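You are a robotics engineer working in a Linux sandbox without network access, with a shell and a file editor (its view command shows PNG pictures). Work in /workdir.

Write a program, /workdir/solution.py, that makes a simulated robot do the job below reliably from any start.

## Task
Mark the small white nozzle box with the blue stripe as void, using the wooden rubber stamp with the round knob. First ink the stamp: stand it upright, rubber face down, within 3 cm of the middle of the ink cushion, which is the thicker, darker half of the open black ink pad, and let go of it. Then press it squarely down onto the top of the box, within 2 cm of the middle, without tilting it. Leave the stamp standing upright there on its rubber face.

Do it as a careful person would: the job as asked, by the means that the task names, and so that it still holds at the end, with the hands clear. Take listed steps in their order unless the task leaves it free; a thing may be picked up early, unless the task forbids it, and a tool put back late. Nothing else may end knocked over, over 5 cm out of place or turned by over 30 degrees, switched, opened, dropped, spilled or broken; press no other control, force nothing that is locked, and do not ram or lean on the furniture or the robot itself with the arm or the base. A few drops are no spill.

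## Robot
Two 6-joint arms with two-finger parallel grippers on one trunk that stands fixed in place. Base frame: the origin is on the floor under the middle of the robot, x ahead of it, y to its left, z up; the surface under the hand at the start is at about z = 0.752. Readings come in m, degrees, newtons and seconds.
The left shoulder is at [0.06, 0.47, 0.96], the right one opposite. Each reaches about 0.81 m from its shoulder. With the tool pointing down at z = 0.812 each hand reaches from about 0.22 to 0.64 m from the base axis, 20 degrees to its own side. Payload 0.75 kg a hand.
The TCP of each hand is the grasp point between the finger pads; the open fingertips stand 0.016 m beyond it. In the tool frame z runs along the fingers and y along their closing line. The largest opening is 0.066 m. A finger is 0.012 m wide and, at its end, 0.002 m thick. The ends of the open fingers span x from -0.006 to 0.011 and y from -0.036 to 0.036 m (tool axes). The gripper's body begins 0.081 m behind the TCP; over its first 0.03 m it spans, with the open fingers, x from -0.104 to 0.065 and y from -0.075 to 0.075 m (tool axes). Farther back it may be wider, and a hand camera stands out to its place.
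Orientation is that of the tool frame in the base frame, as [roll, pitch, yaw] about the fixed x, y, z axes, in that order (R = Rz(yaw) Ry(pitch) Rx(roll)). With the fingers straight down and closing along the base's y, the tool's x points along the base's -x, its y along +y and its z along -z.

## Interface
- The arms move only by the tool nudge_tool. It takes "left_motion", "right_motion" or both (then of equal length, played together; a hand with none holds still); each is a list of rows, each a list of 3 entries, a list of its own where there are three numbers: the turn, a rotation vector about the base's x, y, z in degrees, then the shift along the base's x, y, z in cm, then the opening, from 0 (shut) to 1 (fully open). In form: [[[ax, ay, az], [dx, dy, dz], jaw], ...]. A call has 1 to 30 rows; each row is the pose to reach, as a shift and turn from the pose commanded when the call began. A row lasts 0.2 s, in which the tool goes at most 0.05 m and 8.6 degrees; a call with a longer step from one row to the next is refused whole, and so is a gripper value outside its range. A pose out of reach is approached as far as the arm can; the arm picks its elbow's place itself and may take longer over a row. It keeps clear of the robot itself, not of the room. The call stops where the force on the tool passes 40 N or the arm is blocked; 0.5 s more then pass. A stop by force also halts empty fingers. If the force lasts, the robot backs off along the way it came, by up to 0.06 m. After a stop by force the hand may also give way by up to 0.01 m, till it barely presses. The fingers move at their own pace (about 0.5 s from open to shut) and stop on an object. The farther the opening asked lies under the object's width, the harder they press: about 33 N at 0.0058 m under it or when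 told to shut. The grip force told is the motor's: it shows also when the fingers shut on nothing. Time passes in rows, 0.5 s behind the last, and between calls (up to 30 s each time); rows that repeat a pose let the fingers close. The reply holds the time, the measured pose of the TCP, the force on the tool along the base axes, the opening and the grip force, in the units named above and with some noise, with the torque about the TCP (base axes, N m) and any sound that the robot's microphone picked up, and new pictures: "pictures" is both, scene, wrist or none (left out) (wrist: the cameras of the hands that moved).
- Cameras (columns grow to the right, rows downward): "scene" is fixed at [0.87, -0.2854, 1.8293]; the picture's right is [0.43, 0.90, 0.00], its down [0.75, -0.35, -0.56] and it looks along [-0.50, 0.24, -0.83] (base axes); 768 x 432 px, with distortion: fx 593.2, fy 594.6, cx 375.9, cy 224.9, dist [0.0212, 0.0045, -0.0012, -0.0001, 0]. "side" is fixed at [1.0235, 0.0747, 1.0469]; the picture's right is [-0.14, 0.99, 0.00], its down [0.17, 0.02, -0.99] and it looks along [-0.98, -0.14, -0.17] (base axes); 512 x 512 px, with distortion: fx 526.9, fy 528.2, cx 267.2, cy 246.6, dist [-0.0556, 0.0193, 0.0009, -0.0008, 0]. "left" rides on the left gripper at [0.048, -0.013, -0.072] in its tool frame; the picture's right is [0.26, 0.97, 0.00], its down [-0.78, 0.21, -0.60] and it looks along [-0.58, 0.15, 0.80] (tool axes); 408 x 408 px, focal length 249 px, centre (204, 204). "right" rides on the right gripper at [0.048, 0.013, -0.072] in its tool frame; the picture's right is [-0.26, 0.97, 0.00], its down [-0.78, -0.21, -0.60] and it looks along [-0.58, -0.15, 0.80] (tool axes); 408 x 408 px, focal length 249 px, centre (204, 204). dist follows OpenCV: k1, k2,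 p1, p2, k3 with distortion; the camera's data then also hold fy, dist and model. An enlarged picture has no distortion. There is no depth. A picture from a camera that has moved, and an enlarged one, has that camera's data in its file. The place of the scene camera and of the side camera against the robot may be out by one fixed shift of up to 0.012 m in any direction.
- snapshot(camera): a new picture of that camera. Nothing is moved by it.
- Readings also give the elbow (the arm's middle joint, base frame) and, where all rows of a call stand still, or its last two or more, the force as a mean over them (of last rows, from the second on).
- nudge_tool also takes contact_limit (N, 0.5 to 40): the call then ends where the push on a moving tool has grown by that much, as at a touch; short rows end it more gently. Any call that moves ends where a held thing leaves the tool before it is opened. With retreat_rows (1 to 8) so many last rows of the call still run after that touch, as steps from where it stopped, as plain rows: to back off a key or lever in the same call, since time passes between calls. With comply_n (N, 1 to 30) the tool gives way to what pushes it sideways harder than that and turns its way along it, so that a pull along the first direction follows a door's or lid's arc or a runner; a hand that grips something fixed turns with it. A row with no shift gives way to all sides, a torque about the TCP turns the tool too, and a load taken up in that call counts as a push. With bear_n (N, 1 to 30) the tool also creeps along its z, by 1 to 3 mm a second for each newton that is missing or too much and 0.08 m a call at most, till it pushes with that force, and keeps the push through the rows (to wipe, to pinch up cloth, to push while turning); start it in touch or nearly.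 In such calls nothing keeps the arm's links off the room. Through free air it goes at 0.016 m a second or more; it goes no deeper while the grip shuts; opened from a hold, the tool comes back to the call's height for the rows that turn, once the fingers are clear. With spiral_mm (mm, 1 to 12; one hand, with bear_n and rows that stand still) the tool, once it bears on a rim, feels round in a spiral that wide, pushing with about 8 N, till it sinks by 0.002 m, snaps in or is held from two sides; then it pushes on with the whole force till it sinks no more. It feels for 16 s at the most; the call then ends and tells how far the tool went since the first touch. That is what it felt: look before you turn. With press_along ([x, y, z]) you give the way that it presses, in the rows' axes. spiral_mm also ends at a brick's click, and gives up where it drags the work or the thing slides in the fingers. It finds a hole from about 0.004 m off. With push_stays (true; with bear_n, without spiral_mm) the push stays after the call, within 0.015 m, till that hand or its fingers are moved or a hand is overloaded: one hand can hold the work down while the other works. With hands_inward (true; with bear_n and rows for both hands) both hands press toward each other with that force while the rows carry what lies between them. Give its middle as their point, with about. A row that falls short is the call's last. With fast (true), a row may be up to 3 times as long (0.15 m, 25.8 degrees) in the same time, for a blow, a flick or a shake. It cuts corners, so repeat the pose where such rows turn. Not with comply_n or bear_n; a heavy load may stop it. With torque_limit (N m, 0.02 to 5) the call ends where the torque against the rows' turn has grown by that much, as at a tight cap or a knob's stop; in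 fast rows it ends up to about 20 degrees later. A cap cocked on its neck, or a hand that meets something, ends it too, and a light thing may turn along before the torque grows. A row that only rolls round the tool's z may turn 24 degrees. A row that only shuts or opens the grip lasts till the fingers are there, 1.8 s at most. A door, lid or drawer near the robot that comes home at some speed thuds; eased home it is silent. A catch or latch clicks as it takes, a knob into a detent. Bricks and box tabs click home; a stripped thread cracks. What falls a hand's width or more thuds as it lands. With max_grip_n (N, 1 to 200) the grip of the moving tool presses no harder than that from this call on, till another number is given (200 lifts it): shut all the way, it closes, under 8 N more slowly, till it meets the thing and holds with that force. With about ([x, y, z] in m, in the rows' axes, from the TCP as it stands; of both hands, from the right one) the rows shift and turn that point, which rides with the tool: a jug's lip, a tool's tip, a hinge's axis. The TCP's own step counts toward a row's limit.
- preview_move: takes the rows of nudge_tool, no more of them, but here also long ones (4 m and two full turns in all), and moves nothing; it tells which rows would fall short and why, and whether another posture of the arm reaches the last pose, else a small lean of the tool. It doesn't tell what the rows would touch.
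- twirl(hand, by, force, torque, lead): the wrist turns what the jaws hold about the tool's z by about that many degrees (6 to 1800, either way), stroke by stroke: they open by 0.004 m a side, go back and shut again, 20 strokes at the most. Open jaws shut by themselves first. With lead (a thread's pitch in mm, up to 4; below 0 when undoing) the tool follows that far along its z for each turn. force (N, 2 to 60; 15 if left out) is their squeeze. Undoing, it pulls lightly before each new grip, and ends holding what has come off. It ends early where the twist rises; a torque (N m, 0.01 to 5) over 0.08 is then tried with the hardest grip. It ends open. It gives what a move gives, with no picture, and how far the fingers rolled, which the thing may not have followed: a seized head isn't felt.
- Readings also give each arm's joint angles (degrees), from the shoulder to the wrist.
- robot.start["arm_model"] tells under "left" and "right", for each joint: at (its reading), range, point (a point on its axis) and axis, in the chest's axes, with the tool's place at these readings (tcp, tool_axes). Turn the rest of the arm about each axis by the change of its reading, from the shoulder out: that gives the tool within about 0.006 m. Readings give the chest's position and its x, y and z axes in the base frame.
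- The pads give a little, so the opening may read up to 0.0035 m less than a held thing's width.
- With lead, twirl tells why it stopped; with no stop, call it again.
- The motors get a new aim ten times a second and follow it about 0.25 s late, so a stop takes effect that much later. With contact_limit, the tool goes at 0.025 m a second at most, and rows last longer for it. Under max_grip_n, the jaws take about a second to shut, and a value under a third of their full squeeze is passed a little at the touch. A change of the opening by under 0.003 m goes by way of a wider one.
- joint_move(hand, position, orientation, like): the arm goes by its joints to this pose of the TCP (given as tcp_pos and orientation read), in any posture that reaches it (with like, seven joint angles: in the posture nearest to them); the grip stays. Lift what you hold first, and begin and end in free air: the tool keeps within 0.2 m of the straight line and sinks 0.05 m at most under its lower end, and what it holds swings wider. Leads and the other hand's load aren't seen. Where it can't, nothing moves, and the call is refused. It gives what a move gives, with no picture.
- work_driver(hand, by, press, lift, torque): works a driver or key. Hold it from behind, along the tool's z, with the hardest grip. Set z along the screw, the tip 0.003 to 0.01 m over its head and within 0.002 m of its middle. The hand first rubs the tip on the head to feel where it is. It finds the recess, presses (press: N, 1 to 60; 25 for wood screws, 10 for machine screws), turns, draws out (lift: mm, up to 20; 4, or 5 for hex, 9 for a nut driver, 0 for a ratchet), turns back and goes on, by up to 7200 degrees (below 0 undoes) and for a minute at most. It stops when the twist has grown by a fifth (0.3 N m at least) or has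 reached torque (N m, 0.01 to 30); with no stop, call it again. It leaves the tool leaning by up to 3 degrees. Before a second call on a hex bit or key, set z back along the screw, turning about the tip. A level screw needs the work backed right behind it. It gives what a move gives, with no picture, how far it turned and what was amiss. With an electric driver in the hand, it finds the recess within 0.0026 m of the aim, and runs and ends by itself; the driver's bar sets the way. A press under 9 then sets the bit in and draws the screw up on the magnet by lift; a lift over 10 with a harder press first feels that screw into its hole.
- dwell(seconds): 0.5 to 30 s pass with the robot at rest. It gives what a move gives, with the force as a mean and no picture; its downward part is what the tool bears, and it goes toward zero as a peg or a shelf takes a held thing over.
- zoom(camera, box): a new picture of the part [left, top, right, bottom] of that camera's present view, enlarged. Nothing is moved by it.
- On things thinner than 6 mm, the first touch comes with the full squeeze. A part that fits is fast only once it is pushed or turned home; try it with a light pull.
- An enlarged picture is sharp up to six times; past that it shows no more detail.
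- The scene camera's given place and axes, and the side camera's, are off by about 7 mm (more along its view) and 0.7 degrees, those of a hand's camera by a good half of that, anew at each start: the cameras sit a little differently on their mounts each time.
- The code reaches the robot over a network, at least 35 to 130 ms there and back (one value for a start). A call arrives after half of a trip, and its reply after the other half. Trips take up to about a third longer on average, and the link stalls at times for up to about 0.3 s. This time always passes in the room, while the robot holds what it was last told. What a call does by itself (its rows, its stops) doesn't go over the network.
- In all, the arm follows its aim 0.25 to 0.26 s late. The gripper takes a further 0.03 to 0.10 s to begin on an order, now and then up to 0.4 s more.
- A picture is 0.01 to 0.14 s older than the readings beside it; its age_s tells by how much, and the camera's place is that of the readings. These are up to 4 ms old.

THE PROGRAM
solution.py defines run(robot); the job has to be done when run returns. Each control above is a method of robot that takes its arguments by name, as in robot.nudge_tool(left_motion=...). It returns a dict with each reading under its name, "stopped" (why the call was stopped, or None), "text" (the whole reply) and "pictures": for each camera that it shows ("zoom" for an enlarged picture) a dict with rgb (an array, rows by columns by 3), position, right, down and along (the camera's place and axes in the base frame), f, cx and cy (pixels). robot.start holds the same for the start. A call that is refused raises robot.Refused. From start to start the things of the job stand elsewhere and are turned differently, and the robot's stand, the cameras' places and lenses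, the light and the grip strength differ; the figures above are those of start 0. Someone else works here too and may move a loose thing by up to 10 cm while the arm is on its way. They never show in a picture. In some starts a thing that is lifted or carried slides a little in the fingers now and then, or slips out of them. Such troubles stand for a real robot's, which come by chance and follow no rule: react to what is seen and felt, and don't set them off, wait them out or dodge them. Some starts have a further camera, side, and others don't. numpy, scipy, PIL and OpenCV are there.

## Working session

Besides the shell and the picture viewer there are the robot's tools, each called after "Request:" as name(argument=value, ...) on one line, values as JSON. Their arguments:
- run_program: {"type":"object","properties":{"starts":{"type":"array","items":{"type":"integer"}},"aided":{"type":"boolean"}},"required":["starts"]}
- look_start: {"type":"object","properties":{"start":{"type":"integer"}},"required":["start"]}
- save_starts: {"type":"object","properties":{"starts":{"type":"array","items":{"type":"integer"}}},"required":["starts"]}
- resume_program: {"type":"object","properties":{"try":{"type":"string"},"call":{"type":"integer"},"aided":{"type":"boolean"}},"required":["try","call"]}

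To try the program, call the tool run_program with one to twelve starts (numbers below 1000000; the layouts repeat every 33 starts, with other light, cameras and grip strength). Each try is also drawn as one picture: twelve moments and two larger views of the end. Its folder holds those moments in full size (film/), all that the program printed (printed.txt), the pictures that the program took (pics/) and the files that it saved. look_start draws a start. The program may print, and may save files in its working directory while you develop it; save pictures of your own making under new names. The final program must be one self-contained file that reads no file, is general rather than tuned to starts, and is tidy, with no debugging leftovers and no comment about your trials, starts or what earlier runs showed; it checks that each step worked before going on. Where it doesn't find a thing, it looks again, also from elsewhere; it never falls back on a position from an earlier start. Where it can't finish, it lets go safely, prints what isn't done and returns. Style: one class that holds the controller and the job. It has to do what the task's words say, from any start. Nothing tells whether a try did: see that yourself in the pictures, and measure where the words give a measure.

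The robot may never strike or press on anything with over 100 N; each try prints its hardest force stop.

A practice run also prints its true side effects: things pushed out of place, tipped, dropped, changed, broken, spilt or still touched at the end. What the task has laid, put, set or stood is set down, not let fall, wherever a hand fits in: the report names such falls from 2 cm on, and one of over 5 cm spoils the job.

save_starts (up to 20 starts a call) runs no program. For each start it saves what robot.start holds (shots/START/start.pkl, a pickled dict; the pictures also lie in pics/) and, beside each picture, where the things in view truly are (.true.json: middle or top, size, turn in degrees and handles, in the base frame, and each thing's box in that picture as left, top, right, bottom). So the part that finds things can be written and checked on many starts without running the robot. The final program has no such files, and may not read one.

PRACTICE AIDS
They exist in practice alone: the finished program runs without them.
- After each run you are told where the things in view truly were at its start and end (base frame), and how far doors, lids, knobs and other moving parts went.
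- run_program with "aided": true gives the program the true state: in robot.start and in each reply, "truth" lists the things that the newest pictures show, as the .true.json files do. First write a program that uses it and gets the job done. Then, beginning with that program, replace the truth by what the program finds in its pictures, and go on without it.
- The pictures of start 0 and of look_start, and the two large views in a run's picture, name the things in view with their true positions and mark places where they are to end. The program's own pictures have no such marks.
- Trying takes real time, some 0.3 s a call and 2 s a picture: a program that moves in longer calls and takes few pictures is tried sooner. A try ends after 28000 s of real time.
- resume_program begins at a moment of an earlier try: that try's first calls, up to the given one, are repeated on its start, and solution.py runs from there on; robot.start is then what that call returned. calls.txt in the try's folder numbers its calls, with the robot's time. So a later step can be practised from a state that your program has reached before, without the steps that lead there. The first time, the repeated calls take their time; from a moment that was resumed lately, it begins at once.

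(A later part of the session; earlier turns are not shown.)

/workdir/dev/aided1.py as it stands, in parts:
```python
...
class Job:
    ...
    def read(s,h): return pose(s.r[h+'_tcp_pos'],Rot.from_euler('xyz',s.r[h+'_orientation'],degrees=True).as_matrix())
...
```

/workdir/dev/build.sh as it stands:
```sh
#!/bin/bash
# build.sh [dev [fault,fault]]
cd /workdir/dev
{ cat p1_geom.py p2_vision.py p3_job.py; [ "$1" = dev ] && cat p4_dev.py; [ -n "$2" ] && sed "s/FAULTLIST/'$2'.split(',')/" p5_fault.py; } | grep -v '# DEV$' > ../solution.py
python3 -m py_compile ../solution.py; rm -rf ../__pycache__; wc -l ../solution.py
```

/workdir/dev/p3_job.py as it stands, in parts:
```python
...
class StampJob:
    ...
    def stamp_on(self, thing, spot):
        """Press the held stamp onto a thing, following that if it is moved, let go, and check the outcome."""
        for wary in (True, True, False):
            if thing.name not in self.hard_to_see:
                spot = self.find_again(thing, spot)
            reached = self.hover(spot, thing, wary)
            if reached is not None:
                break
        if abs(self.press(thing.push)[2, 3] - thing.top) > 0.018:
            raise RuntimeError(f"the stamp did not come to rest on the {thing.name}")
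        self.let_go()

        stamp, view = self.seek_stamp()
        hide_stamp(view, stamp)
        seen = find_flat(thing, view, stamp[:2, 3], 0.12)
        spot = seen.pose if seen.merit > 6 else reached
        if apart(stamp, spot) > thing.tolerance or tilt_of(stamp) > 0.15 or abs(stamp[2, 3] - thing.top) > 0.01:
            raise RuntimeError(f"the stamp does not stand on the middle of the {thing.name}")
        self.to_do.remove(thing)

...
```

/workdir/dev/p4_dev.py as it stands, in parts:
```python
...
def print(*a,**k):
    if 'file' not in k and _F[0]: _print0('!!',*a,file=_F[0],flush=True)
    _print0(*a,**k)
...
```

Request:
run_program(starts=[334,337,342,343,345,348])

```text
start 334: the program ran to its end; ended at 304 s after 112 calls; force stops 0; side effects: none; picture: runs/029_start334/film.png
truly, at the start (base frame, m): rubber stamp middle [0.313, 0.189, 0.791], turned -90.0 degrees; ink pad top [0.53, -0.071, 0.766], turned 52.0 degrees; nozzle box middle [0.411, -0.289, 0.777], turned -75.0 degrees; probe switch middle [0.39, 0.22, 0.789], turned to -0.0 degrees (shut 0.0, open 60.0); ink pad middle [0.502, -0.048, 0.76], turned 52.0 degrees; laser height probe middle [0.446, 0.22, 0.767], turned 0.0 degrees
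truly, at the end (base frame, m): rubber stamp middle [0.41, -0.284, 0.841], turned -75.0 degrees; ink pad top [0.531, -0.07, 0.766], turned 52.0 degrees; nozzle box middle [0.411, -0.289, 0.777], turned -75.0 degrees; probe switch middle [0.39, 0.22, 0.789], turned to -0.0 degrees (shut 0.0, open 60.0); CLEAR key middle [0.536, 0.551, 0.812], slid to -0.0 (shut 0.0, open 0.002); GAS key middle [0.553, 0.529, 0.812], slid to -0.0 (shut 0.0, open 0.002); HOLD key middle [0.571, 0.506, 0.812], slid to -0.0 (shut 0.0, open 0.002); laser height probe middle [0.446, 0.22, 0.767], turned 0.0 degrees; RUN key middle [0.589, 0.484, 0.812], slid to -0.0 (shut 0.0, open 0.002); pendant enabling button middle [0.605, 0.395, 0.796], slid to -0.0 (shut 0.0, open 0.003); pendant stop button middle [0.661, 0.371, 0.836], slid to 0.0 (shut 0.0, open 0.006); teach pendant middle [0.606, 0.538, 0.785], turned -142.0 degrees
truly, parts that move: probe switch turns from 0 (shut) to 60 (open) degrees: -0 at the start, -0 to -0 on the way, -0 at the end; CLEAR key slides from 0 (shut) to 2 (open) mm: -0 at the start, -0 to -0 on the way, -0 at the end; GAS key slides from 0 (shut) to 2 (open) mm: -0 at the start, -0 to -0 on the way, -0 at the end; HOLD key slides from 0 (shut) to 2 (open) mm: -0 at the start, -0 to -0 on the way, -0 at the end; RUN key slides from 0 (shut) to 2 (open) mm: -0 at the start, -0 to -0 on the way, -0 at the end; REC key slides from 0 (shut) to 2 (open) mm: -0 at the start, -0 to -0 on the way, -0 at the end; pendant enabling button slides from 0 (shut) to 3 (open) mm: -0 at the start, -0 to -0 on the way, -0 at the end; SPEED key slides from 0 (shut) to 2 (open) mm: -0 at the start, -0 to -0 on the way, -0 at the end
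calls 112 views 39 cpu 95

start 337: the program ran to its end; ended at 366 s after 119 calls; force stops 0; side effects: none; picture: runs/029_start337/film.png
truly, at the start (base frame, m): rubber stamp middle [0.576, 0.029, 0.791], turned -90.0 degrees; ink pad top [0.447, -0.022, 0.766], turned -168.0 degrees; nozzle box middle [0.53, -0.267, 0.777], turned -16.0 degrees; HOME key middle [0.459, 0.569, 0.812], slid to -0.0 (shut 0.0, open 0.002); CLEAR key middle [0.436, 0.551, 0.812], slid to -0.0 (shut 0.0, open 0.002); Z plus key middle [0.482, 0.587, 0.812], slid to -0.0 (shut 0.0, open 0.002); Z minus key middle [0.504, 0.605, 0.812], slid to -0.0 (shut 0.0, open 0.002); DEL key middle [0.476, 0.547, 0.812], slid to -0.0 (shut 0.0, open 0.002); GAS key middle [0.453, 0.529, 0.812], slid to -0.0 (shut 0.0, open 0.002); Y plus key middle [0.499, 0.564, 0.812], slid to -0.0 (shut 0.0, open 0.002); Y minus key middle [0.522, 0.582, 0.812], slid to -0.0 (shut 0.0, open 0.002); REC key middle [0.494, 0.524, 0.812], slid to -0.0 (shut 0.0, open 0.002); HOLD key middle [0.471, 0.506, 0.812], slid to -0.0 (shut 0.0, open 0.002); X plus key middle [0.517, 0.542, 0.812], slid to -0.0 (shut 0.0, open 0.002); X minus key middle [0.54, 0.56, 0.812], slid to -0.0 (shut 0.0, open 0.002); SPEED key middle [0.511, 0.502, 0.812], slid to -0.0 (shut 0.0, open 0.002)
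truly, at the end (base frame, m): rubber stamp middle [0.531, -0.27, 0.841], turned 165.0 degrees; ink pad top [0.447, -0.022, 0.766], turned -168.0 degrees; nozzle box middle [0.53, -0.267, 0.777], turned -16.0 degrees; GAS key middle [0.453, 0.529, 0.812], slid to -0.0 (shut 0.0, open 0.002); CLEAR key middle [0.436, 0.551, 0.812], slid to -0.0 (shut 0.0, open 0.002); HOLD key middle [0.471, 0.506, 0.812], slid to -0.0 (shut 0.0, open 0.002); RUN key middle [0.489, 0.484, 0.812], slid to -0.0 (shut 0.0, open 0.002); DEL key middle [0.476, 0.547, 0.812], slid to -0.0 (shut 0.0, open 0.002); HOME key middle [0.459, 0.569, 0.812], slid to -0.0 (shut 0.0, open 0.002); REC key middle [0.494, 0.524, 0.812], slid to -0.0 (shut 0.0, open 0.002); SPEED key middle [0.511, 0.502, 0.812], slid to -0.0 (shut 0.0, open 0.002); pendant enabling button middle [0.505, 0.395, 0.796], slid to -0.0 (shut 0.0, open 0.003); Y plus key middle [0.499, 0.564, 0.812], slid to -0.0 (shut 0.0, open 0.002); Z plus key middle [0.482, 0.587, 0.812], slid to -0.0 (shut 0.0, open 0.002); X plus key middle [0.517, 0.542, 0.812], slid to -0.0 (shut 0.0, open 0.002); pendant stop button middle [0.561, 0.371, 0.836], slid to 0.0 (shut 0.0, open 0.006)
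truly, parts that move: HOME key slides from 0 (shut) to 2 (open) mm: -0 at the start, -0 to -0 on the way, -0 at the end; CLEAR key slides from 0 (shut) to 2 (open) mm: -0 at the start, -0 to -0 on the way, -0 at the end; Z plus key slides from 0 (shut) to 2 (open) mm: -0 at the start, -0 to -0 on the way, -0 at the end; Z minus key slides from 0 (shut) to 2 (open) mm: -0 at the start, -0 to -0 on the way, -0 at the end; DEL key slides from 0 (shut) to 2 (open) mm: -0 at the start, -0 to -0 on the way, -0 at the end; GAS key slides from 0 (shut) to 2 (open) mm: -0 at the start, -0 to -0 on the way, -0 at the end; Y plus key slides from 0 (shut) to 2 (open) mm: -0 at the start, -0 to -0 on the way, -0 at the end; Y minus key slides from 0 (shut) to 2 (open) mm: -0 at the start, -0 to -0 on the way, -0 at the end
Setback: the stamp does not stand on the middle of the ink cushion
calls 119 views 43 cpu 141

start 342: the program ran to its end; ended at 261 s after 81 calls; force stops 0; side effects: none; picture: runs/029_start342/film.png
truly, at the start (base frame, m): rubber stamp middle [0.301, 0.033, 0.791], turned -90.0 degrees; ink pad top [0.444, 0.099, 0.766], turned 169.0 degrees; nozzle box middle [0.397, -0.279, 0.777], turned -84.0 degrees; ink pad middle [0.437, 0.064, 0.76], turned 169.0 degrees; probe switch middle [0.351, 0.27, 0.789], turned to -0.0 degrees (shut 0.0, open 60.0); laser height probe middle [0.407, 0.27, 0.767], turned 0.0 degrees; clear spatter guard middle [0.667, -0.35, 0.787], turned -90.0 degrees
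truly, at the end (base frame, m): rubber stamp middle [0.396, -0.281, 0.841], turned 93.0 degrees; ink pad top [0.444, 0.099, 0.766], turned 169.0 degrees; nozzle box middle [0.397, -0.279, 0.777], turned -84.0 degrees; probe switch middle [0.351, 0.27, 0.789], turned to -0.0 degrees (shut 0.0, open 60.0); laser height probe middle [0.407, 0.27, 0.767], turned 0.0 degrees
truly, parts that move: probe switch turns from 0 (shut) to 60 (open) degrees: -0 at the start, -0 to -0 on the way, -0 at the end; HOLD key slides from 0 (shut) to 2 (open) mm: -0 at the start, -0 to -0 on the way, -0 at the end; RUN key slides from 0 (shut) to 2 (open) mm: -0 at the start, -0 to -0 on the way, -0 at the end; GAS key slides from 0 (shut) to 2 (open) mm: -0 at the start, -0 to -0 on the way, -0 at the end; pendant enabling button slides from 0 (shut) to 3 (open) mm: -0 at the start, -0 to -0 on the way, -0 at the end; CLEAR key slides from 0 (shut) to 2 (open) mm: -0 at the start, -0 to -0 on the way, -0 at the end; pendant stop button slides from 0 (shut) to 6 (open) mm: 0 at the start, 0 to 0 on the way, 0 at the end; REC key slides from 0 (shut) to 2 (open) mm: -0 at the start, -0 to -0 on the way, -0 at the end
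calls 81 views 29 cpu 99

start 343: the program ran to its end; ended at 213 s after 72 calls; force stops 0; side effects: none; picture: runs/029_start343/film.png
truly, at the start (base frame, m): rubber stamp middle [0.27, 0.142, 0.791], turned -90.0 degrees; ink pad top [0.378, -0.079, 0.766], turned 110.0 degrees; nozzle box middle [0.21, -0.271, 0.777], turned -88.0 degrees; probe switch middle [0.244, 0.22, 0.789], turned to -0.0 degrees (shut 0.0, open 60.0); laser height probe middle [0.3, 0.22, 0.767], turned 0.0 degrees; ink pad middle [0.344, -0.091, 0.76], turned 110.0 degrees; clear spatter guard middle [0.667, -0.4, 0.787], turned -90.0 degrees
truly, at the end (base frame, m): rubber stamp middle [0.206, -0.272, 0.841], turned -90.0 degrees; ink pad top [0.378, -0.079, 0.766], turned 110.0 degrees; nozzle box middle [0.21, -0.271, 0.777], turned -88.0 degrees; probe switch middle [0.244, 0.22, 0.789], turned to -0.0 degrees (shut 0.0, open 60.0); laser height probe middle [0.3, 0.22, 0.767], turned 0.0 degrees; clear spatter guard middle [0.667, -0.4, 0.787], turned -90.0 degrees; ink pad middle [0.344, -0.091, 0.76], turned 110.0 degrees
truly, parts that move: probe switch turns from 0 (shut) to 60 (open) degrees: -0 at the start, -0 to -0 on the way, -0 at the end; pendant enabling button slides from 0 (shut) to 3 (open) mm: -0 at the start, -0 to -0 on the way, -0 at the end; SPEED key slides from 0 (shut) to 2 (open) mm: -0 at the start, -0 to -0 on the way, -0 at the end; pendant stop button slides from 0 (shut) to 6 (open) mm: 0 at the start, 0 to 0 on the way, 0 at the end; X plus key slides from 0 (shut) to 2 (open) mm: -0 at the start, -0 to -0 on the way, -0 at the end; RESET key slides from 0 (shut) to 2 (open) mm: -0 at the start, -0 to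 -0 on the way, -0 at the end; X minus key slides from 0 (shut) to 2 (open) mm: -0 at the start, -0 to -0 on the way, -0 at the end; MOTOR key slides from 0 (shut) to 2 (open) mm: -0 at the start, -0 to -0 on the way, -0 at the end
calls 72 views 29 cpu 83

start 345: the program ran to its end; ended at 218 s after 79 calls; force stops 0; side effects: none; picture: runs/029_start345/film.png
truly, at the start (base frame, m): rubber stamp middle [0.466, 0.088, 0.791], turned -90.0 degrees; ink pad top [0.341, -0.116, 0.766], turned -47.0 degrees; nozzle box middle [0.335, -0.358, 0.777], turned 62.0 degrees; ink pad middle [0.368, -0.091, 0.76], turned -47.0 degrees; probe switch middle [0.44, 0.163, 0.789], turned to -0.0 degrees (shut 0.0, open 60.0); laser height probe middle [0.495, 0.163, 0.767], turned 0.0 degrees; clear spatter guard middle [0.667, -0.35, 0.787], turned -90.0 degrees
truly, at the end (base frame, m): rubber stamp middle [0.333, -0.358, 0.841], turned -119.0 degrees; ink pad top [0.341, -0.115, 0.766], turned -47.0 degrees; nozzle box middle [0.335, -0.358, 0.777], turned 62.0 degrees; pendant enabling button middle [0.505, 0.445, 0.796], slid to -0.0 (shut 0.0, open 0.003); pendant stop button middle [0.56, 0.421, 0.836], slid to 0.0 (shut 0.0, open 0.006); teach pendant middle [0.506, 0.589, 0.785], turned -142.0 degrees; probe switch middle [0.44, 0.163, 0.789], turned to -0.0 degrees (shut 0.0, open 60.0); laser height probe middle [0.495, 0.163, 0.767], turned 0.0 degrees; ink pad middle [0.368, -0.091, 0.76], turned -47.0 degrees
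truly, parts that move: probe switch turns from 0 (shut) to 60 (open) degrees: -0 at the start, -0 to -0 on the way, -0 at the end; pendant enabling button slides from 0 (shut) to 3 (open) mm: -0 at the start, -0 to -0 on the way, -0 at the end; pendant stop button slides from 0 (shut) to 6 (open) mm: 0 at the start, 0 to 0 on the way, 0 at the end; HOLD key slides from 0 (shut) to 2 (open) mm: -0 at the start, -0 to -0 on the way, -0 at the end; RUN key slides from 0 (shut) to 2 (open) mm: -0 at the start, -0 to -0 on the way, -0 at the end; GAS key slides from 0 (shut) to 2 (open) mm: -0 at the start, -0 to -0 on the way, -0 at the end; REC key slides from 0 (shut) to 2 (open) mm: -0 at the start, -0 to -0 on the way, -0 at the end; SPEED key slides from 0 (shut) to 2 (open) mm: -0 at the start, -0 to -0 on the way, -0 at the end
calls 79 views 30 cpu 83

start 348: the program ran to its end; ended at 304 s after 86 calls; force stops 0; side effects: none; picture: runs/029_start348/film.png
truly, at the start (base frame, m): rubber stamp middle [0.399, 0.079, 0.791], turned -90.0 degrees; ink pad top [0.615, -0.041, 0.766], turned 143.0 degrees; nozzle box middle [0.417, -0.201, 0.777], turned -149.0 degrees; probe switch middle [0.575, 0.22, 0.789], turned to -0.0 degrees (shut 0.0, open 60.0); ink pad middle [0.593, -0.07, 0.76], turned 143.0 degrees; laser height probe middle [0.631, 0.22, 0.767], turned 0.0 degrees; clear spatter guard middle [0.667, -0.4, 0.787], turned -90.0 degrees; pendant stop button middle [0.561, 0.371, 0.836], slid to 0.0 (shut 0.0, open 0.006); pendant enabling button middle [0.505, 0.395, 0.796], slid to -0.0 (shut 0.0, open 0.003)
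truly, at the end (base frame, m): rubber stamp middle [0.421, -0.201, 0.841], turned 29.0 degrees; ink pad top [0.614, -0.043, 0.766], turned 143.0 degrees; nozzle box middle [0.417, -0.201, 0.777], turned -149.0 degrees; GAS key middle [0.453, 0.529, 0.812], slid to -0.0 (shut 0.0, open 0.002); CLEAR key middle [0.436, 0.551, 0.812], slid to -0.0 (shut 0.0, open 0.002); HOLD key middle [0.471, 0.506, 0.812], slid to -0.0 (shut 0.0, open 0.002); RUN key middle [0.489, 0.484, 0.812], slid to -0.0 (shut 0.0, open 0.002); DEL key middle [0.476, 0.547, 0.812], slid to -0.0 (shut 0.0, open 0.002); pendant enabling button middle [0.505, 0.395, 0.796], slid to -0.0 (shut 0.0, open 0.003); HOME key middle [0.459, 0.569, 0.812], slid to -0.0 (shut 0.0, open 0.002); REC key middle [0.494, 0.524, 0.812], slid to -0.0 (shut 0.0, open 0.002); SPEED key middle [0.511, 0.502, 0.812], slid to -0.0 (shut 0.0, open 0.002); pendant stop button middle [0.561, 0.371, 0.836], slid to 0.0 (shut 0.0, open 0.006); Y plus key middle [0.499, 0.564, 0.812], slid to -0.0 (shut 0.0, open 0.002); Z plus key middle [0.482, 0.587, 0.812], slid to -0.0 (shut 0.0, open 0.002); X plus key middle [0.517, 0.542, 0.812], slid to -0.0 (shut 0.0, open 0.002)
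truly, parts that move: probe switch turns from 0 (shut) to 60 (open) degrees: -0 at the start, -0 to -0 on the way, -0 at the end; pendant stop button slides from 0 (shut) to 6 (open) mm: 0 at the start, 0 to 0 on the way, 0 at the end; pendant enabling button slides from 0 (shut) to 3 (open) mm: -0 at the start, -0 to -0 on the way, -0 at the end; GAS key slides from 0 (shut) to 2 (open) mm: -0 at the start, -0 to -0 on the way, -0 at the end; CLEAR key slides from 0 (shut) to 2 (open) mm: -0 at the start, -0 to -0 on the way, -0 at the end; HOLD key slides from 0 (shut) to 2 (open) mm: -0 at the start, -0 to -0 on the way, -0 at the end; RUN key slides from 0 (shut) to 2 (open) mm: -0 at the start, -0 to -0 on the way, -0 at the end; DEL key slides from 0 (shut) to 2 (open) mm: -0 at the start, -0 to -0 on the way, -0 at the end
calls 86 views 31 cpu 144
```

```bash
cd /workdir; n=$(grep -n "does not stand" runs/029_start337/trace.txt | head -1 | cut -d: -f1); grep -n "" runs/029_start337/trace.txt | sed -n "1,$((n+22))p" | sed -n '/STAMP_ON/,$p' | awk '/fit_stamp/{ if(!p) print; p=1; next} {p=0; print}' | cut -d: -f2- | cut -c1-120 | tail -62
```

```text
  #36 t155.8 l n1 d[0,0,0] -> [414,351,917] F[15,0,-6] w26.7 g26 J[66,36,-98]   
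    view15 l grid 38 err [-8,-5,-6] [3,-1,1]
    fit_stamp [405,348,850] y73 t0.6 ov0.91 sh0.91 (0.6s)
    find_flat ion h0.01 [447,-26,766] y-170 t0.0 m4.6 sh1.00 (0.2s)
    find_flat ion h0.13 [447,-26,766] y-170 t0.0 m4.7 sh1.00 (1.1s)
HOVER ink cushion
  #37 t164.6 l n28 d[38,-373,3] -> [453,-18,923] F[-16,15,-1] w26.7 g26 J[48,50,-75]   
  #38 t166.4 l n6 d[-1,-3,-55] -> [453,-23,872] F[1,0,6] w26.7 g26 J[51,47,-80]   
  #39 t167.2 l n1 d[0,0,0] -> [453,-23,871] F[0,1,5] w26.7 g26 J[51,47,-80]   
    view16 l grid 34 err [-8,-9,-7] [1,-2,1]
    fit_stamp [447,-31,804] y31 t2.7 ov0.89 sh0.92 (0.6s)
    find_flat ion h0.01 [444,-29,766] y-165 t0.0 m1.4 sh0.02 (0.2s)
    find_flat ion h0.13 [453,-62,766] y20 t0.0 m1.7 sh0.05 (1.0s)
  #40 t170.8 l n4 d[0,5,-25] -> [450,-18,843] F[-13,9,3] w26.7 g26 J[51,48,-81]   
  #41 t172.0 l n3 d[3,0,3] -> [452,-17,843] F[-16,13,2] w26.7 g26 J[51,48,-81]   
  #42 t173.2 l n3 d[1,-1,3] -> [452,-18,845] F[-11,9,2] w26.7 g26 J[51,48,-81]   
  #43 t174.0 l n1 d[0,0,0] -> [453,-18,845] F[-10,8,2] w26.7 g26 J[51,48,-81]   
    view17 l grid 18 err [-8,-8,-7] [1,-2,1]
    fit_stamp [446,-23,778] y31 t0.9 ov0.89 sh0.91 (0.7s)
    find_flat ion h0.01 [444,-23,766] y-170 t0.0 m6.5 sh0.11 (0.2s)
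    find_flat ion h0.13 [444,-23,766] y-170 t0.0 m6.5 sh0.11 (1.1s)
PRESS
  #44 t179.9 l n15 d[0,0,0] -> [456,-22,833] F[-3,2,10] w26.7 g26 J[54,46,-84]   {'bear_n': 6, 'press_along': [0, 0, -1]
  #45 t180.7 l n1 d[0,0,0] -> [456,-22,833] F[-4,3,10] w26.7 g26 J[54,46,-84]   
    view18 l grid None err [-8,-8,-7] [1,-2,1]
    fit_stamp [449,-27,766] y30 t1.4 ov0.88 sh0.91 (0.7s)
LET_GO
  #46 t184.0 l n3 d[0,0,0] -> [456,-22,833] F[5,-4,-1] w66.0 g0 J[54,46,-84]   {'max_grip_n': 200}
  #47 t185.8 l n6 d[0,50,49] -> [454,31,848] F[16,-14,-8] w66.0 g0 J[54,49,-87]   
  #48 t187.2 l n4 d[2,-4,35] -> [455,28,878] F[2,-3,-9] w66.0 g0 J[54,50,-87]   
  #49 t189.0 l n6 d[0,0,89] -> [460,25,967] F[4,-3,-6] w66.0 g0 J[46,58,-74]   
SEEK_STAMP
  #50 t194.0 l n22 d[-152,402,91] -> [313,425,1086] F[14,-3,6] w66.0 g0 J[2,95,-34]   
  #51 t195.4 l n4 d[-5,3,-28] -> [306,429,1058] F[11,-3,3] w66.0 g0 J[1,91,-33]   
  #52 t199.9 r n19 d[108,368,-94] -> [408,-46,962] F[-15,-19,-5] w66.0 g0 J[1,76,0]   
  #53 t200.7 r n1 d[0,0,0] -> [408,-46,962] F[-14,-16,-4] w66.0 g0 J[1,76,0]   
    view19 r grid 90 err [0,-5,-7] [-1,0,-2]
    find_stamp [455,-23,754] y30 t0.5 ov0.85 sh1.00 (5.5s)
    find_flat ion h0.12 [446,-26,766] y-170 t0.0 m17.6 sh0.51 (1.9s)
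!! Setback: the stamp does not stand on the middle of the ink cushion
ADVANCE
LET_GO
SEEK_FLAT ink cushion
  #54 t210.1 r n3 d[-1,5,4] -> [406,-40,967] F[-14,-18,-6] w66.0 g0 J[1,77,0]   
  #55 t210.9 r n1 d[0,0,0] -> [406,-40,967] F[-14,-16,-5] w66.0 g0 J[1,77,0]   
    view20 r grid 93 err [-1,-5,-7] [-1,-1,-2]
    find_stamp [454,-23,754] y29 t0.4 ov0.85 sh1.00 (4.7s)
    find_flat ion h0.15 [444,-26,766] y-170 t0.0 m16.5 sh0.51 (0.9s)
SEEK_STAMP
  #56 t218.4 r n3 d[9,1,0] -> [414,-37,966] F[-17,-18,-5] w66.0 g0 J[1,79,-1]   
  #57 t219.2 r n1 d[0,0,0] -> [414,-37,966] F[-15,-17,-5] w66.0 g0 J[1,79,-1]   
    view21 r grid 88 err [0,-5,-7] [-1,0,-2]
    find_stamp [453,-23,754] y30 t0.5 ov0.85 sh1.00 (1.7s)
    best_grasp right head50 lean25 to [444,-26,766] y-170 t0.0 (0.6s)
PICK
  #58 t224.0 r n6 d[15,-11,0] -> [431,-48,948] F[15,18,1] w66.0 g0 J[4,53,-6]   
  #59 t225.4 r n4 d[-1,0,-38] -> [431,-48,922] F[10,8,2] w66.0 g0 J[4,45,-6]   
  #60 t226.2 r n1 d[0,0,0] -> [430,-48,922] F[8,8,2] w66.0 g0 J[4,45,-6]   
    view22 r grid 68 err [-1,-4,-6] [-1,0,-2]
    fit_stamp [451,-25,762] y29 t0.6 ov0.90 sh1.00 (0.6s)
  #61 t229.2 r n5 d[13,18,-58] -> [442,-34,870] F[-11,-13,2] w66.0 g0 J[3,39,-6]   
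  #62 t230.4 r n3 d[2,4,-6] -> [444,-30,864] F[-9,-11,2] w66.0 g0 J[2,40,-5]   
```

```bash
cd /workdir/dev; sed -i 's/abs(stamp\[2, 3\] - thing.top) > 0.01:/abs(stamp[2, 3] - thing.top) > 0.02:/' p3_job.py; grep -n "thing.top) >" p3_job.py; cd ..; echo "setbacks in all earlier non-fault runs:"; for d in runs/01[0-8]_* runs/02[79]_*; do [ -f $d/printed.txt ] && ! grep -q FAULT $d/printed.txt && grep -H Setback $d/printed.txt | cut -c1-130; done | sort | uniq -c | head -20; echo "post-release checks:"; python3 - <<'E'
import re,glob,numpy as np
R=[]
for f in sorted(glob.glob('/workdir/runs/0[12]*/trace.txt')):
    L=open(f).read().split('\n')
    for i,l in enumerate(L):
        if 'find_flat' in l and 'h0.12' in l:
            m=re.search(r'(ion|box) h0.12 \[(.*?)\].* m([-\d.]+)',l); s=re.search(r'find_stamp \[(.*?)\] y\S+ t([\d.]+) ov([\d.]+)',L[i-1])
            if m and s:
                a=np.array(eval(m[2])); b=np.array(eval(s[1])); R.append((m[1],np.hypot(*(a-b)[:2]),b[2]-a[2],float(s[2]),float(m[3]),float(s[3]),f.split('/')[3]))
for k in('ion','box'):
    A=np.array([r[1:6] for r in R if r[0]==k]); print(k,len(A)); print(np.round(np.percentile(A,[0,5,50,95,100],axis=0),2))
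    print([ (r[6],np.round(r[1:6],1).tolist()) for r in R if r[0]==k and (r[1]>12 or abs(r[2])>6 or r[3]>5 or r[4]<6)])
E
```

```text
608:        if abs(self.press(thing.push)[2, 3] - thing.top) > 0.018:
616:        if apart(stamp, spot) > thing.tolerance or tilt_of(stamp) > 0.15 or abs(stamp[2, 3] - thing.top) > 0.02:
setbacks in all earlier non-fault runs:
      1 runs/010_start111/printed.txt:Setback: the right hand was stopped (stopped in row 23 (right hand): the arm was blocked (forearm on
      1 runs/010_start111/printed.txt:Setback: the right hand was stopped (stopped in row 7 (right hand): the force on the tool passed its
      1 runs/010_start111/printed.txt:Setback: the right hand was stopped (stopped in row 8 (right hand): the arm was blocked (forearm on 
      3 runs/010_start136/printed.txt:Setback: no hand reaches both the stamp and the ink cushion
      1 runs/011_start144/printed.txt:Setback: the nozzle box was not seen past the stamp
      1 runs/018_start9913/printed.txt:Setback: the nozzle box was not seen past the stamp
      1 runs/029_start337/printed.txt:Setback: the stamp does not stand on the middle of the ink cushion
post-release checks:
ion 78
[[ 0.000e+00 -1.200e+01  0.000e+00  7.900e+00  8.400e-01]
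 [ 0.000e+00 -1.000e+00  0.000e+00  1.326e+01  8.700e-01]
 [ 4.240e+00  0.000e+00  1.000e-01  2.020e+01  8.900e-01]
 [ 1.082e+01  1.000e+00  4.100e-01  2.772e+01  9.100e-01]
 [ 1.342e+01  1.800e+01  1.097e+02  2.960e+01  9.200e-01]]
[('017_start143', [13.4, 1.0, 0.0, 17.1, 0.9]), ('020_start245', [13.4, 18.0, 109.7, 13.3, 0.8]), ('029_start337', [9.5, -12.0, 0.5, 17.6, 0.8])]
box 63
[[ 0.00e+00 -2.00e+00  0.00e+00  3.50e+00  8.70e-01]
 [ 0.00e+00 -2.00e+00  1.00e-02  4.96e+00  8.70e-01]
 [ 3.00e+00  0.00e+00  2.00e-01  9.70e+00  8.90e-01]
 [ 8.77e+00  1.00e+00  4.00e-01  1.22e+01  9.10e-01]
 [ 1.50e+01  1.00e+00  5.00e-01  1.30e+01  9.10e-01]]
[('012_start134', [3.0, 0.0, 0.1, 4.9, 0.9]), ('015_start137', [15.0, -1.0, 0.2, 8.3, 0.9]), ('019_start203', [6.7, -1.0, 0.2, 5.5, 0.9]), ('020_start233', [3.0, 0.0, 0.1, 4.6, 0.9]), ('021_start278', [12.7, 0.0, 0.1, 8.0, 0.9]), ('023_start275', [0.0, 0.0, 0.1, 5.8, 0.9]), ('027_start310', [4.2, 0.0, 0.2, 3.5, 0.9]), ('029_start343', [3.0, 0.0, 0.4, 4.4, 0.9])]
```

```bash
cd /workdir/dev; ./build.sh dev drop,topple
```

```text
1299 ../solution.py
```

Request:
run_program(starts=[365,368,372,379], aided=true)

```text
start 365: the program ran to its end; ended at 253 s after 91 calls; force stops 0; side effects: none; picture: runs/030_start365/film.png
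truly, at the start (base frame, m): rubber stamp middle [0.342, -0.037, 0.791], turned -90.0 degrees; ink pad top [0.484, -0.118, 0.766], turned -110.0 degrees; nozzle box middle [0.295, -0.247, 0.777], turned 94.0 degrees; probe switch middle [0.44, 0.181, 0.789], turned to -0.0 degrees (shut 0.0, open 60.0); laser height probe middle [0.496, 0.181, 0.767], turned 0.0 degrees; ink pad middle [0.518, -0.13, 0.76], turned -110.0 degrees; clear spatter guard middle [0.667, -0.4, 0.787], turned -90.0 degrees; pendant stop button middle [0.561, 0.371, 0.836], slid to 0.0 (shut 0.0, open 0.006); pendant enabling button middle [0.505, 0.395, 0.796], slid to -0.0 (shut 0.0, open 0.003)
truly, at the end (base frame, m): rubber stamp middle [0.296, -0.246, 0.841], turned 95.0 degrees; ink pad top [0.484, -0.118, 0.766], turned -110.0 degrees; nozzle box middle [0.295, -0.247, 0.777], turned 94.0 degrees; GAS key middle [0.453, 0.529, 0.812], slid to -0.0 (shut 0.0, open 0.002); CLEAR key middle [0.436, 0.551, 0.812], slid to -0.0 (shut 0.0, open 0.002); HOLD key middle [0.471, 0.506, 0.812], slid to -0.0 (shut 0.0, open 0.002); RUN key middle [0.489, 0.484, 0.812], slid to -0.0 (shut 0.0, open 0.002); DEL key middle [0.476, 0.547, 0.812], slid to -0.0 (shut 0.0, open 0.002); HOME key middle [0.459, 0.569, 0.812], slid to -0.0 (shut 0.0, open 0.002); REC key middle [0.494, 0.524, 0.812], slid to -0.0 (shut 0.0, open 0.002); pendant enabling button middle [0.505, 0.395, 0.796], slid to -0.0 (shut 0.0, open 0.003); SPEED key middle [0.511, 0.502, 0.812], slid to -0.0 (shut 0.0, open 0.002); pendant stop button middle [0.561, 0.371, 0.836], slid to 0.0 (shut 0.0, open 0.006); Y plus key middle [0.499, 0.564, 0.812], slid to -0.0 (shut 0.0, open 0.002); Z plus key middle [0.482, 0.587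, 0.812], slid to -0.0 (shut 0.0, open 0.002); X plus key middle [0.517, 0.542, 0.812], slid to -0.0 (shut 0.0, open 0.002)
truly, parts that move: probe switch turns from 0 (shut) to 60 (open) degrees: -0 at the start, -0 to -0 on the way, -0 at the end; pendant stop button slides from 0 (shut) to 6 (open) mm: 0 at the start, 0 to 0 on the way, 0 at the end; pendant enabling button slides from 0 (shut) to 3 (open) mm: -0 at the start, -0 to -0 on the way, -0 at the end; GAS key slides from 0 (shut) to 2 (open) mm: -0 at the start, -0 to -0 on the way, -0 at the end; CLEAR key slides from 0 (shut) to 2 (open) mm: -0 at the start, -0 to -0 on the way, -0 at the end; HOLD key slides from 0 (shut) to 2 (open) mm: -0 at the start, -0 to -0 on the way, -0 at the end; RUN key slides from 0 (shut) to 2 (open) mm: -0 at the start, -0 to -0 on the way, -0 at the end; DEL key slides from 0 (shut) to 2 (open) mm: -0 at the start, -0 to -0 on the way, -0 at the end
FAULT drop 0
Setback: the stamp left the fingers
calls 91 views 35 cpu 101

start 368: the program ran to its end; ended at 378 s after 125 calls; force stops 0; side effects: none; picture: runs/030_start368/film.png
truly, at the start (base frame, m): rubber stamp middle [0.308, 0.283, 0.791], turned -90.0 degrees; ink pad top [0.284, 0.011, 0.766], turned -115.0 degrees; nozzle box middle [0.372, -0.15, 0.777], turned 18.0 degrees; ink pad middle [0.317, -0.004, 0.76], turned -115.0 degrees; probe switch middle [0.386, 0.42, 0.789], turned to -0.0 degrees (shut 0.0, open 60.0); laser height probe middle [0.442, 0.42, 0.767], turned 0.0 degrees
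truly, at the end (base frame, m): rubber stamp middle [0.373, -0.151, 0.841], turned -161.0 degrees; ink pad top [0.284, 0.011, 0.766], turned -115.0 degrees; nozzle box middle [0.372, -0.15, 0.777], turned 18.0 degrees
truly, parts that move: probe switch turns from 0 (shut) to 60 (open) degrees: -0 at the start, -0 to -0 on the way, -0 at the end; pendant enabling button slides from 0 (shut) to 3 (open) mm: -0 at the start, -0 to -0 on the way, -0 at the end; pendant stop button slides from 0 (shut) to 6 (open) mm: 0 at the start, 0 to 0 on the way, 0 at the end
FAULT drop 1
Setback: the stamp left the fingers
calls 125 views 46 cpu 152

start 372: the program ran to its end; ended at 331 s after 125 calls; force stops 0; side effects: none; picture: runs/030_start372/film.png
truly, at the start (base frame, m): rubber stamp middle [0.351, 0.085, 0.791], turned -90.0 degrees; ink pad top [0.447, -0.23, 0.766], turned -36.0 degrees; nozzle box middle [0.443, -0.408, 0.777], turned 155.0 degrees; probe switch middle [0.44, 0.148, 0.789], turned to -0.0 degrees (shut 0.0, open 60.0); laser height probe middle [0.495, 0.148, 0.767], turned 0.0 degrees; ink pad middle [0.468, -0.2, 0.76], turned -36.0 degrees; clear spatter guard middle [0.667, -0.35, 0.787], turned -90.0 degrees
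truly, at the end (base frame, m): rubber stamp middle [0.442, -0.409, 0.841], turned -25.0 degrees; ink pad top [0.447, -0.229, 0.766], turned -35.0 degrees; nozzle box middle [0.443, -0.408, 0.777], turned 155.0 degrees; HOLD key middle [0.471, 0.556, 0.812], slid to -0.0 (shut 0.0, open 0.002); RUN key middle [0.488, 0.534, 0.812], slid to -0.0 (shut 0.0, open 0.002); GAS key middle [0.453, 0.579, 0.812], slid to -0.0 (shut 0.0, open 0.002); pendant enabling button middle [0.505, 0.445, 0.796], slid to -0.0 (shut 0.0, open 0.003); CLEAR key middle [0.436, 0.601, 0.812], slid to -0.0 (shut 0.0, open 0.002); pendant stop button middle [0.56, 0.421, 0.836], slid to 0.0 (shut 0.0, open 0.006); REC key middle [0.494, 0.574, 0.812], slid to -0.0 (shut 0.0, open 0.002); SPEED key middle [0.511, 0.552, 0.812], slid to -0.0 (shut 0.0, open 0.002); DEL key middle [0.476, 0.597, 0.812], slid to -0.0 (shut 0.0, open 0.002); HOME key middle [0.459, 0.619, 0.812], slid to -0.0 (shut 0.0, open 0.002); X plus key middle [0.517, 0.592, 0.812], slid to -0.0 (shut 0.0, open 0.002); RESET key middle [0.534, 0.57, 0.812], slid to -0.0 (shut 0.0, open 0.002); Y plus key middle [0.499, 0.615, 0.812], slid to -0.0 (shut 0.0, open 0.002)
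truly, parts that move: probe switch turns from 0 (shut) to 60 (open) degrees: -0 at the start, -0 to -0 on the way, -0 at the end; HOLD key slides from 0 (shut) to 2 (open) mm: -0 at the start, -0 to -0 on the way, -0 at the end; RUN key slides from 0 (shut) to 2 (open) mm: -0 at the start, -0 to -0 on the way, -0 at the end; GAS key slides from 0 (shut) to 2 (open) mm: -0 at the start, -0 to -0 on the way, -0 at the end; pendant enabling button slides from 0 (shut) to 3 (open) mm: -0 at the start, -0 to -0 on the way, -0 at the end; CLEAR key slides from 0 (shut) to 2 (open) mm: -0 at the start, -0 to -0 on the way, -0 at the end; pendant stop button slides from 0 (shut) to 6 (open) mm: 0 at the start, 0 to 0 on the way, 0 at the end; REC key slides from 0 (shut) to 2 (open) mm: -0 at the start, -0 to -0 on the way, -0 at the end
FAULT topple 1
Setback: the stamp left the fingers
calls 125 views 47 cpu 121

start 379: the program ran to its end; ended at 816 s after 244 calls; force stops 4, the hardest at 40 N; side effects: nozzles was pushed out of place; stamp was dropped, not set down; picture: runs/030_start379/film.png
truly, at the start (base frame, m): rubber stamp middle [0.339, 0.198, 0.791], turned -90.0 degrees; ink pad top [0.499, -0.023, 0.766], turned -37.0 degrees; nozzle box middle [0.416, -0.146, 0.777], turned -169.0 degrees; probe switch middle [0.418, 0.27, 0.789], turned to -0.0 degrees (shut 0.0, open 60.0); laser height probe middle [0.473, 0.27, 0.767], turned 0.0 degrees; ink pad middle [0.521, 0.006, 0.76], turned -37.0 degrees; pendant enabling button middle [0.555, 0.445, 0.796], slid to -0.0 (shut 0.0, open 0.003)
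truly, at the end (base frame, m): rubber stamp middle [0.521, -0.132, 0.791], turned 68.0 degrees; ink pad top [0.508, -0.007, 0.766], turned -34.0 degrees; nozzle box middle [0.463, -0.084, 0.777], turned -168.0 degrees; probe switch middle [0.418, 0.27, 0.789], turned to -0.0 degrees (shut 0.0, open 60.0); pendant enabling button middle [0.555, 0.445, 0.796], slid to -0.0 (shut 0.0, open 0.003); laser height probe middle [0.473, 0.27, 0.767], turned 0.0 degrees; teach pendant middle [0.556, 0.589, 0.785], turned -142.0 degrees
truly, parts that move: probe switch turns from 0 (shut) to 60 (open) degrees: -0 at the start, -0 to -0 on the way, -0 at the end; pendant enabling button slides from 0 (shut) to 3 (open) mm: -0 at the start, -0 to -0 on the way, -0 at the end; pendant stop button slides from 0 (shut) to 6 (open) mm: 0 at the start, 0 to 0 on the way, 0 at the end; RUN key slides from 0 (shut) to 2 (open) mm: -0 at the start, -0 to -0 on the way, -0 at the end; HOLD key slides from 0 (shut) to 2 (open) mm: -0 at the start, -0 to -0 on the way, -0 at the end; GAS key slides from 0 (shut) to 2 (open) mm: -0 at the start, -0 to -0 on the way, -0 at the end; SPEED key slides from 0 (shut) to 2 (open) mm: -0 at the start, -0 to -0 on the way, -0 at the end; REC key slides from 0 (shut) to 2 (open) mm: -0 at the start, -0 to -0 on the way, -0 at the end
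FAULT drop 1
Setback: the stamp left the fingers
Setback: the stamp is no longer where it was
Setback: the right hand was stopped in row 3 (right hand): the force on the tool passed its limit at 40 N (the readings are from after the stop); the commanded pose is now the measured one
Setback: the stamp is no longer where it was
Setback: the right hand was stopped in row 3 (right hand): the force on the tool passed its limit at 40 N (the readings are from after the stop); the commanded pose is now the measured one
Setback: the stamp is no longer where it was
Setback: the right hand was stopped in row 2 (right hand): the force on the tool passed its limit at 40 N (the readings are from after the stop); the commanded pose is now the measured one
Setback: the right hand was stopped in row 3 (right hand): the force on the tool passed its limit at 40 N (the readings are from after the stop); the commanded pose is now the measured one
Setback: the right hand was stopped in row 30 (right hand): the held thing left the tool; the commanded pose is now the measured one
Setback: the stamp left the fingers
Not done: the stamp has not been pressed onto the ink cushion.
Not done: the stamp has not been pressed onto the nozzle box.
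calls 244 views 81 cpu 328
```

```bash
cd /workdir; sed -n '/left the fingers/,$p' runs/030_start379/trace.txt | grep -v "view\|^ADVANCE\|^LET_GO\|^SEEK\|n1 d\[0,0,0\]\|best_grasp None" | awk '/fit_stamp/{ if(!p) print; p=1; next} {p=0; print}' | cut -c1-125 | head -70
```

```text
!! Setback: the stamp left the fingers
  #59 t182.0 r n3 d[0,0,0] -> [538,-213,952] F[-14,-3,0] w65.8 g0 J[37,81,-89]   {'max_grip_n': 200}
  #60 t186.0 r n17 d[-94,141,11] -> [444,-73,946] F[-3,-5,-6] w65.8 g0 J[2,60,3]   
    find_stamp [491,-195,787] y77 t109.3 ov0.88 sh0.76 TRUE [496,-157,774] y-101.0 t108 (4.6s)
    find_flat ion h0.15 [501,-26,766] y-35 t0.0 m25.5 sh1.00 TRUE [499,-23,766] y-37.0 tNone (1.0s)
  #62 t195.4 r n9 d[50,-135,19] -> [496,-207,965] F[5,4,-6] w65.8 g0 J[4,72,2]   
    find_stamp [491,-195,788] y78 t109.6 ov0.85 sh1.00 TRUE [496,-157,774] y-101.0 t108 (6.3s)
    best_grasp right head79 lean25 to [501,-26,766] y-35 t0.0 (0.2s)
PICK
  #64 t207.4 r n17 d[-6,29,-2] -> [490,-177,966] F[16,9,-1] w65.8 g0 J[29,63,-62]   
  #65 t209.4 r n7 d[0,-1,-97] -> [490,-179,889] F[3,0,6] w65.8 g0 J[33,48,-71]   
  #66 t210.6 r n3 d[1,1,-20] -> [487,-180,865] F[-16,-8,2] w65.8 g0 J[32,48,-70]   
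    fit_stamp [487,-194,786] y73 t109.0 ov0.51 sh1.00 TRUE [496,-157,774] y-101.0 t108 (0.9s)
    find_stamp None (0.0s)
!! Setback: the stamp is no longer where it was
  #68 t214.5 r n6 d[-4,-29,64] -> [480,-206,907] F[-1,1,-10] w65.8 g0 J[29,56,-68]   
  #69 t215.7 r n3 d[3,-3,21] -> [485,-211,929] F[4,3,-8] w65.8 g0 J[29,57,-68]   
  #70 t217.0 r n4 d[0,0,40] -> [486,-209,970] F[-1,0,-10] w65.8 g0 J[27,63,-65]   
  #71 t219.8 r n11 d[-43,141,0] -> [444,-71,988] F[-14,-16,-5] w65.8 g0 J[-1,61,5]   
    find_stamp None (0.0s)
    find_flat ion h0.15 [501,-26,766] y-35 t0.0 m23.5 sh1.00 TRUE [499,-23,766] y-37.0 tNone (1.1s)
  #73 t224.8 r n9 d[-18,-146,-24] -> [428,-215,953] F[16,11,0] w65.8 g0 J[4,52,1]   
    find_stamp [491,-195,787] y79 t109.4 ov0.81 sh1.00 TRUE [496,-157,774] y-101.0 t108 (5.5s)
    best_grasp right head-102 lean30 to [501,-26,766] y-35 t0.0 (0.1s)
PICK
  #75 t238.5 r n30 d[-1,-5,9] -> [421,-221,974] F[-14,-7,-2] w65.8 g0 J[20,75,97]   
  #76 t241.4 r n12 d[60,25,2] -> [482,-195,976] F[-16,-6,-2] w65.8 g0 J[29,61,118]   
  #77 t243.4 r n7 d[5,1,-115] -> [490,-193,866] F[1,1,7] w65.8 g0 J[41,44,101]   
    fit_stamp [493,-196,785] y81 t109.1 ov0.86 sh1.00 TRUE [496,-157,774] y-101.0 t108 (0.7s)
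  #79 t247.0 r n5 d[11,25,-53] -> [502,-171,822] F[-14,-10,17] w65.9 g0 J[45,39,99]   
  #80 t248.1 r n3 d[-2,3,-10] -> [507,-170,823] F[-9,-11,22] w65.6 g0 J[45,38,99]   
  #81 t249.3 r n3 d[-7,2,-11] -> [508,-169,823] F[-12,-14,30] w65.5 g0 J[44,38,100]   
  #82 t250.5 r n3 d[-7,1,-10] -> [508,-169,824] F[3,-1,4] w66.0 g0 J[44,38,100] stopped in row 3 (right hand): the force on t
!! Setback: the right hand was stopped in row 3 (right hand): the force on the tool passed its limit at 40 N (the readings ar
  #83 t252.3 r n6 d[-9,-35,60] -> [500,-203,873] F[18,8,-7] w66.0 g0 J[40,44,102]   
  #84 t254.2 r n7 d[0,0,97] -> [501,-203,964] F[-1,0,-10] w66.0 g0 J[32,57,114]   
  #85 t260.9 r n30 d[-60,34,4] -> [442,-168,989] F[-2,-3,3] w66.0 g0 J[0,80,36]   
  #86 t264.4 r n15 d[3,100,2] -> [445,-71,990] F[-12,-12,-2] w66.0 g0 J[4,67,1]   
  #87 t265.6 r n3 d[0,2,-21] -> [446,-67,962] F[11,11,4] w66.0 g0 J[2,59,3]   
    find_stamp [491,-196,787] y79 t107.8 ov0.86 sh0.35 TRUE [496,-157,774] y-101.0 t108 (4.5s)
    find_flat ion h0.15 [501,-26,766] y-35 t0.0 m25.2 sh1.00 TRUE [499,-23,766] y-37.0 tNone (1.0s)
  #89 t274.8 r n9 d[-19,-149,3] -> [426,-213,962] F[14,11,-2] w66.0 g0 J[3,52,2]   
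    find_stamp [491,-195,787] y78 t109.0 ov0.77 sh1.00 TRUE [496,-157,774] y-101.0 t108 (5.8s)
    best_grasp right head78 lean25 to [501,-26,766] y-35 t0.0 (0.2s)
PICK
  #91 t285.5 r n13 d[64,35,2] -> [487,-181,974] F[-19,-7,-4] w66.0 g0 J[28,61,-59]   
  #92 t287.4 r n7 d[3,2,-104] -> [493,-180,874] F[1,0,6] w66.0 g0 J[31,49,-68]   
    fit_stamp [489,-193,784] y77 t108.5 ov0.55 sh0.99 TRUE [496,-157,774] y-101.0 t108 (0.6s)
    find_stamp [487,-194,786] y75 t108.1 ov0.55 sh0.99 TRUE [496,-157,774] y-101.0 t108 (6.8s)
  #94 t297.8 r n5 d[8,24,-54] -> [500,-157,826] F[-13,-10,15] w66.1 g0 J[33,42,-68]   
  #95 t299.0 r n3 d[2,1,-6] -> [503,-154,826] F[-18,-12,18] w66.1 g0 J[34,42,-69]   
  #96 t300.2 r n3 d[-1,-2,-6] -> [503,-153,825] F[-20,-12,20] w66.1 g0 J[33,42,-68]   
  #97 t301.4 r n3 d[-2,-3,-6] -> [504,-153,825] F[-10,-9,24] w66.1 g0 J[33,42,-68]   
    fit_stamp [490,-191,782] y76 t108.0 ov0.42 sh0.98 TRUE [496,-157,774] y-101.0 t108 (0.7s)
    find_stamp None (0.0s)
!! Setback: the stamp is no longer where it was
  #99 t304.7 r n5 d[-7,-30,63] -> [491,-186,844] F[18,10,-6] w66.0 g0 J[29,48,-67]   
  #100 t306.1 r n4 d[6,3,44] -> [495,-184,883] F[3,3,-8] w66.0 g0 J[30,49,-66]   
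  #101 t307.8 r n6 d[0,0,85] -> [498,-184,966] F[0,1,-9] w66.0 g0 J[26,62,-58]   
  #102 t310.4 r n10 d[-54,113,1] -> [446,-72,990] F[-13,-14,-3] w66.0 g0 J[-1,61,4]   
  #103 t311.6 r n3 d[-2,1,-22] -> [445,-69,974] F[2,3,7] w66.0 g0 J[2,59,4]   
    find_stamp [492,-196,786] y79 t107.7 ov0.81 sh0.24 TRUE [496,-157,774] y-101.0 t108 (5.1s)
    find_flat ion h0.15 [501,-26,766] y-35 t0.0 m24.5 sh1.00 TRUE [499,-23,766] y-37.0 tNone (1.0s)
  #105 t321.5 r n9 d[-19,-148,-8] -> [425,-217,949] F[16,11,0] w66.0 g0 J[4,52,1]   
    find_stamp [492,-195,786] y78 t108.5 ov0.75 sh1.00 TRUE [496,-157,774] y-101.0 t108 (6.1s)
  #107 t332.5 r n14 d[-129,-203,106] -> [298,-417,1066] F[6,2,-4] w66.0 g0 J[5,92,-29]   
  #108 zoom {'camera': 'scene', 'box': [0, 74, 709, 432]}
    find_stamp [488,-182,786] y79 t108.0 ov0.87 sh1.00 TRUE [496,-157,774] y-101.0 t108 (4.4s)
    find_stamp None (0.1s)
  #109 t340.4 r n14 d[126,215,-101] -> [419,-208,966] F[-12,-10,-2] w66.0 g0 J[2,50,4]   
```

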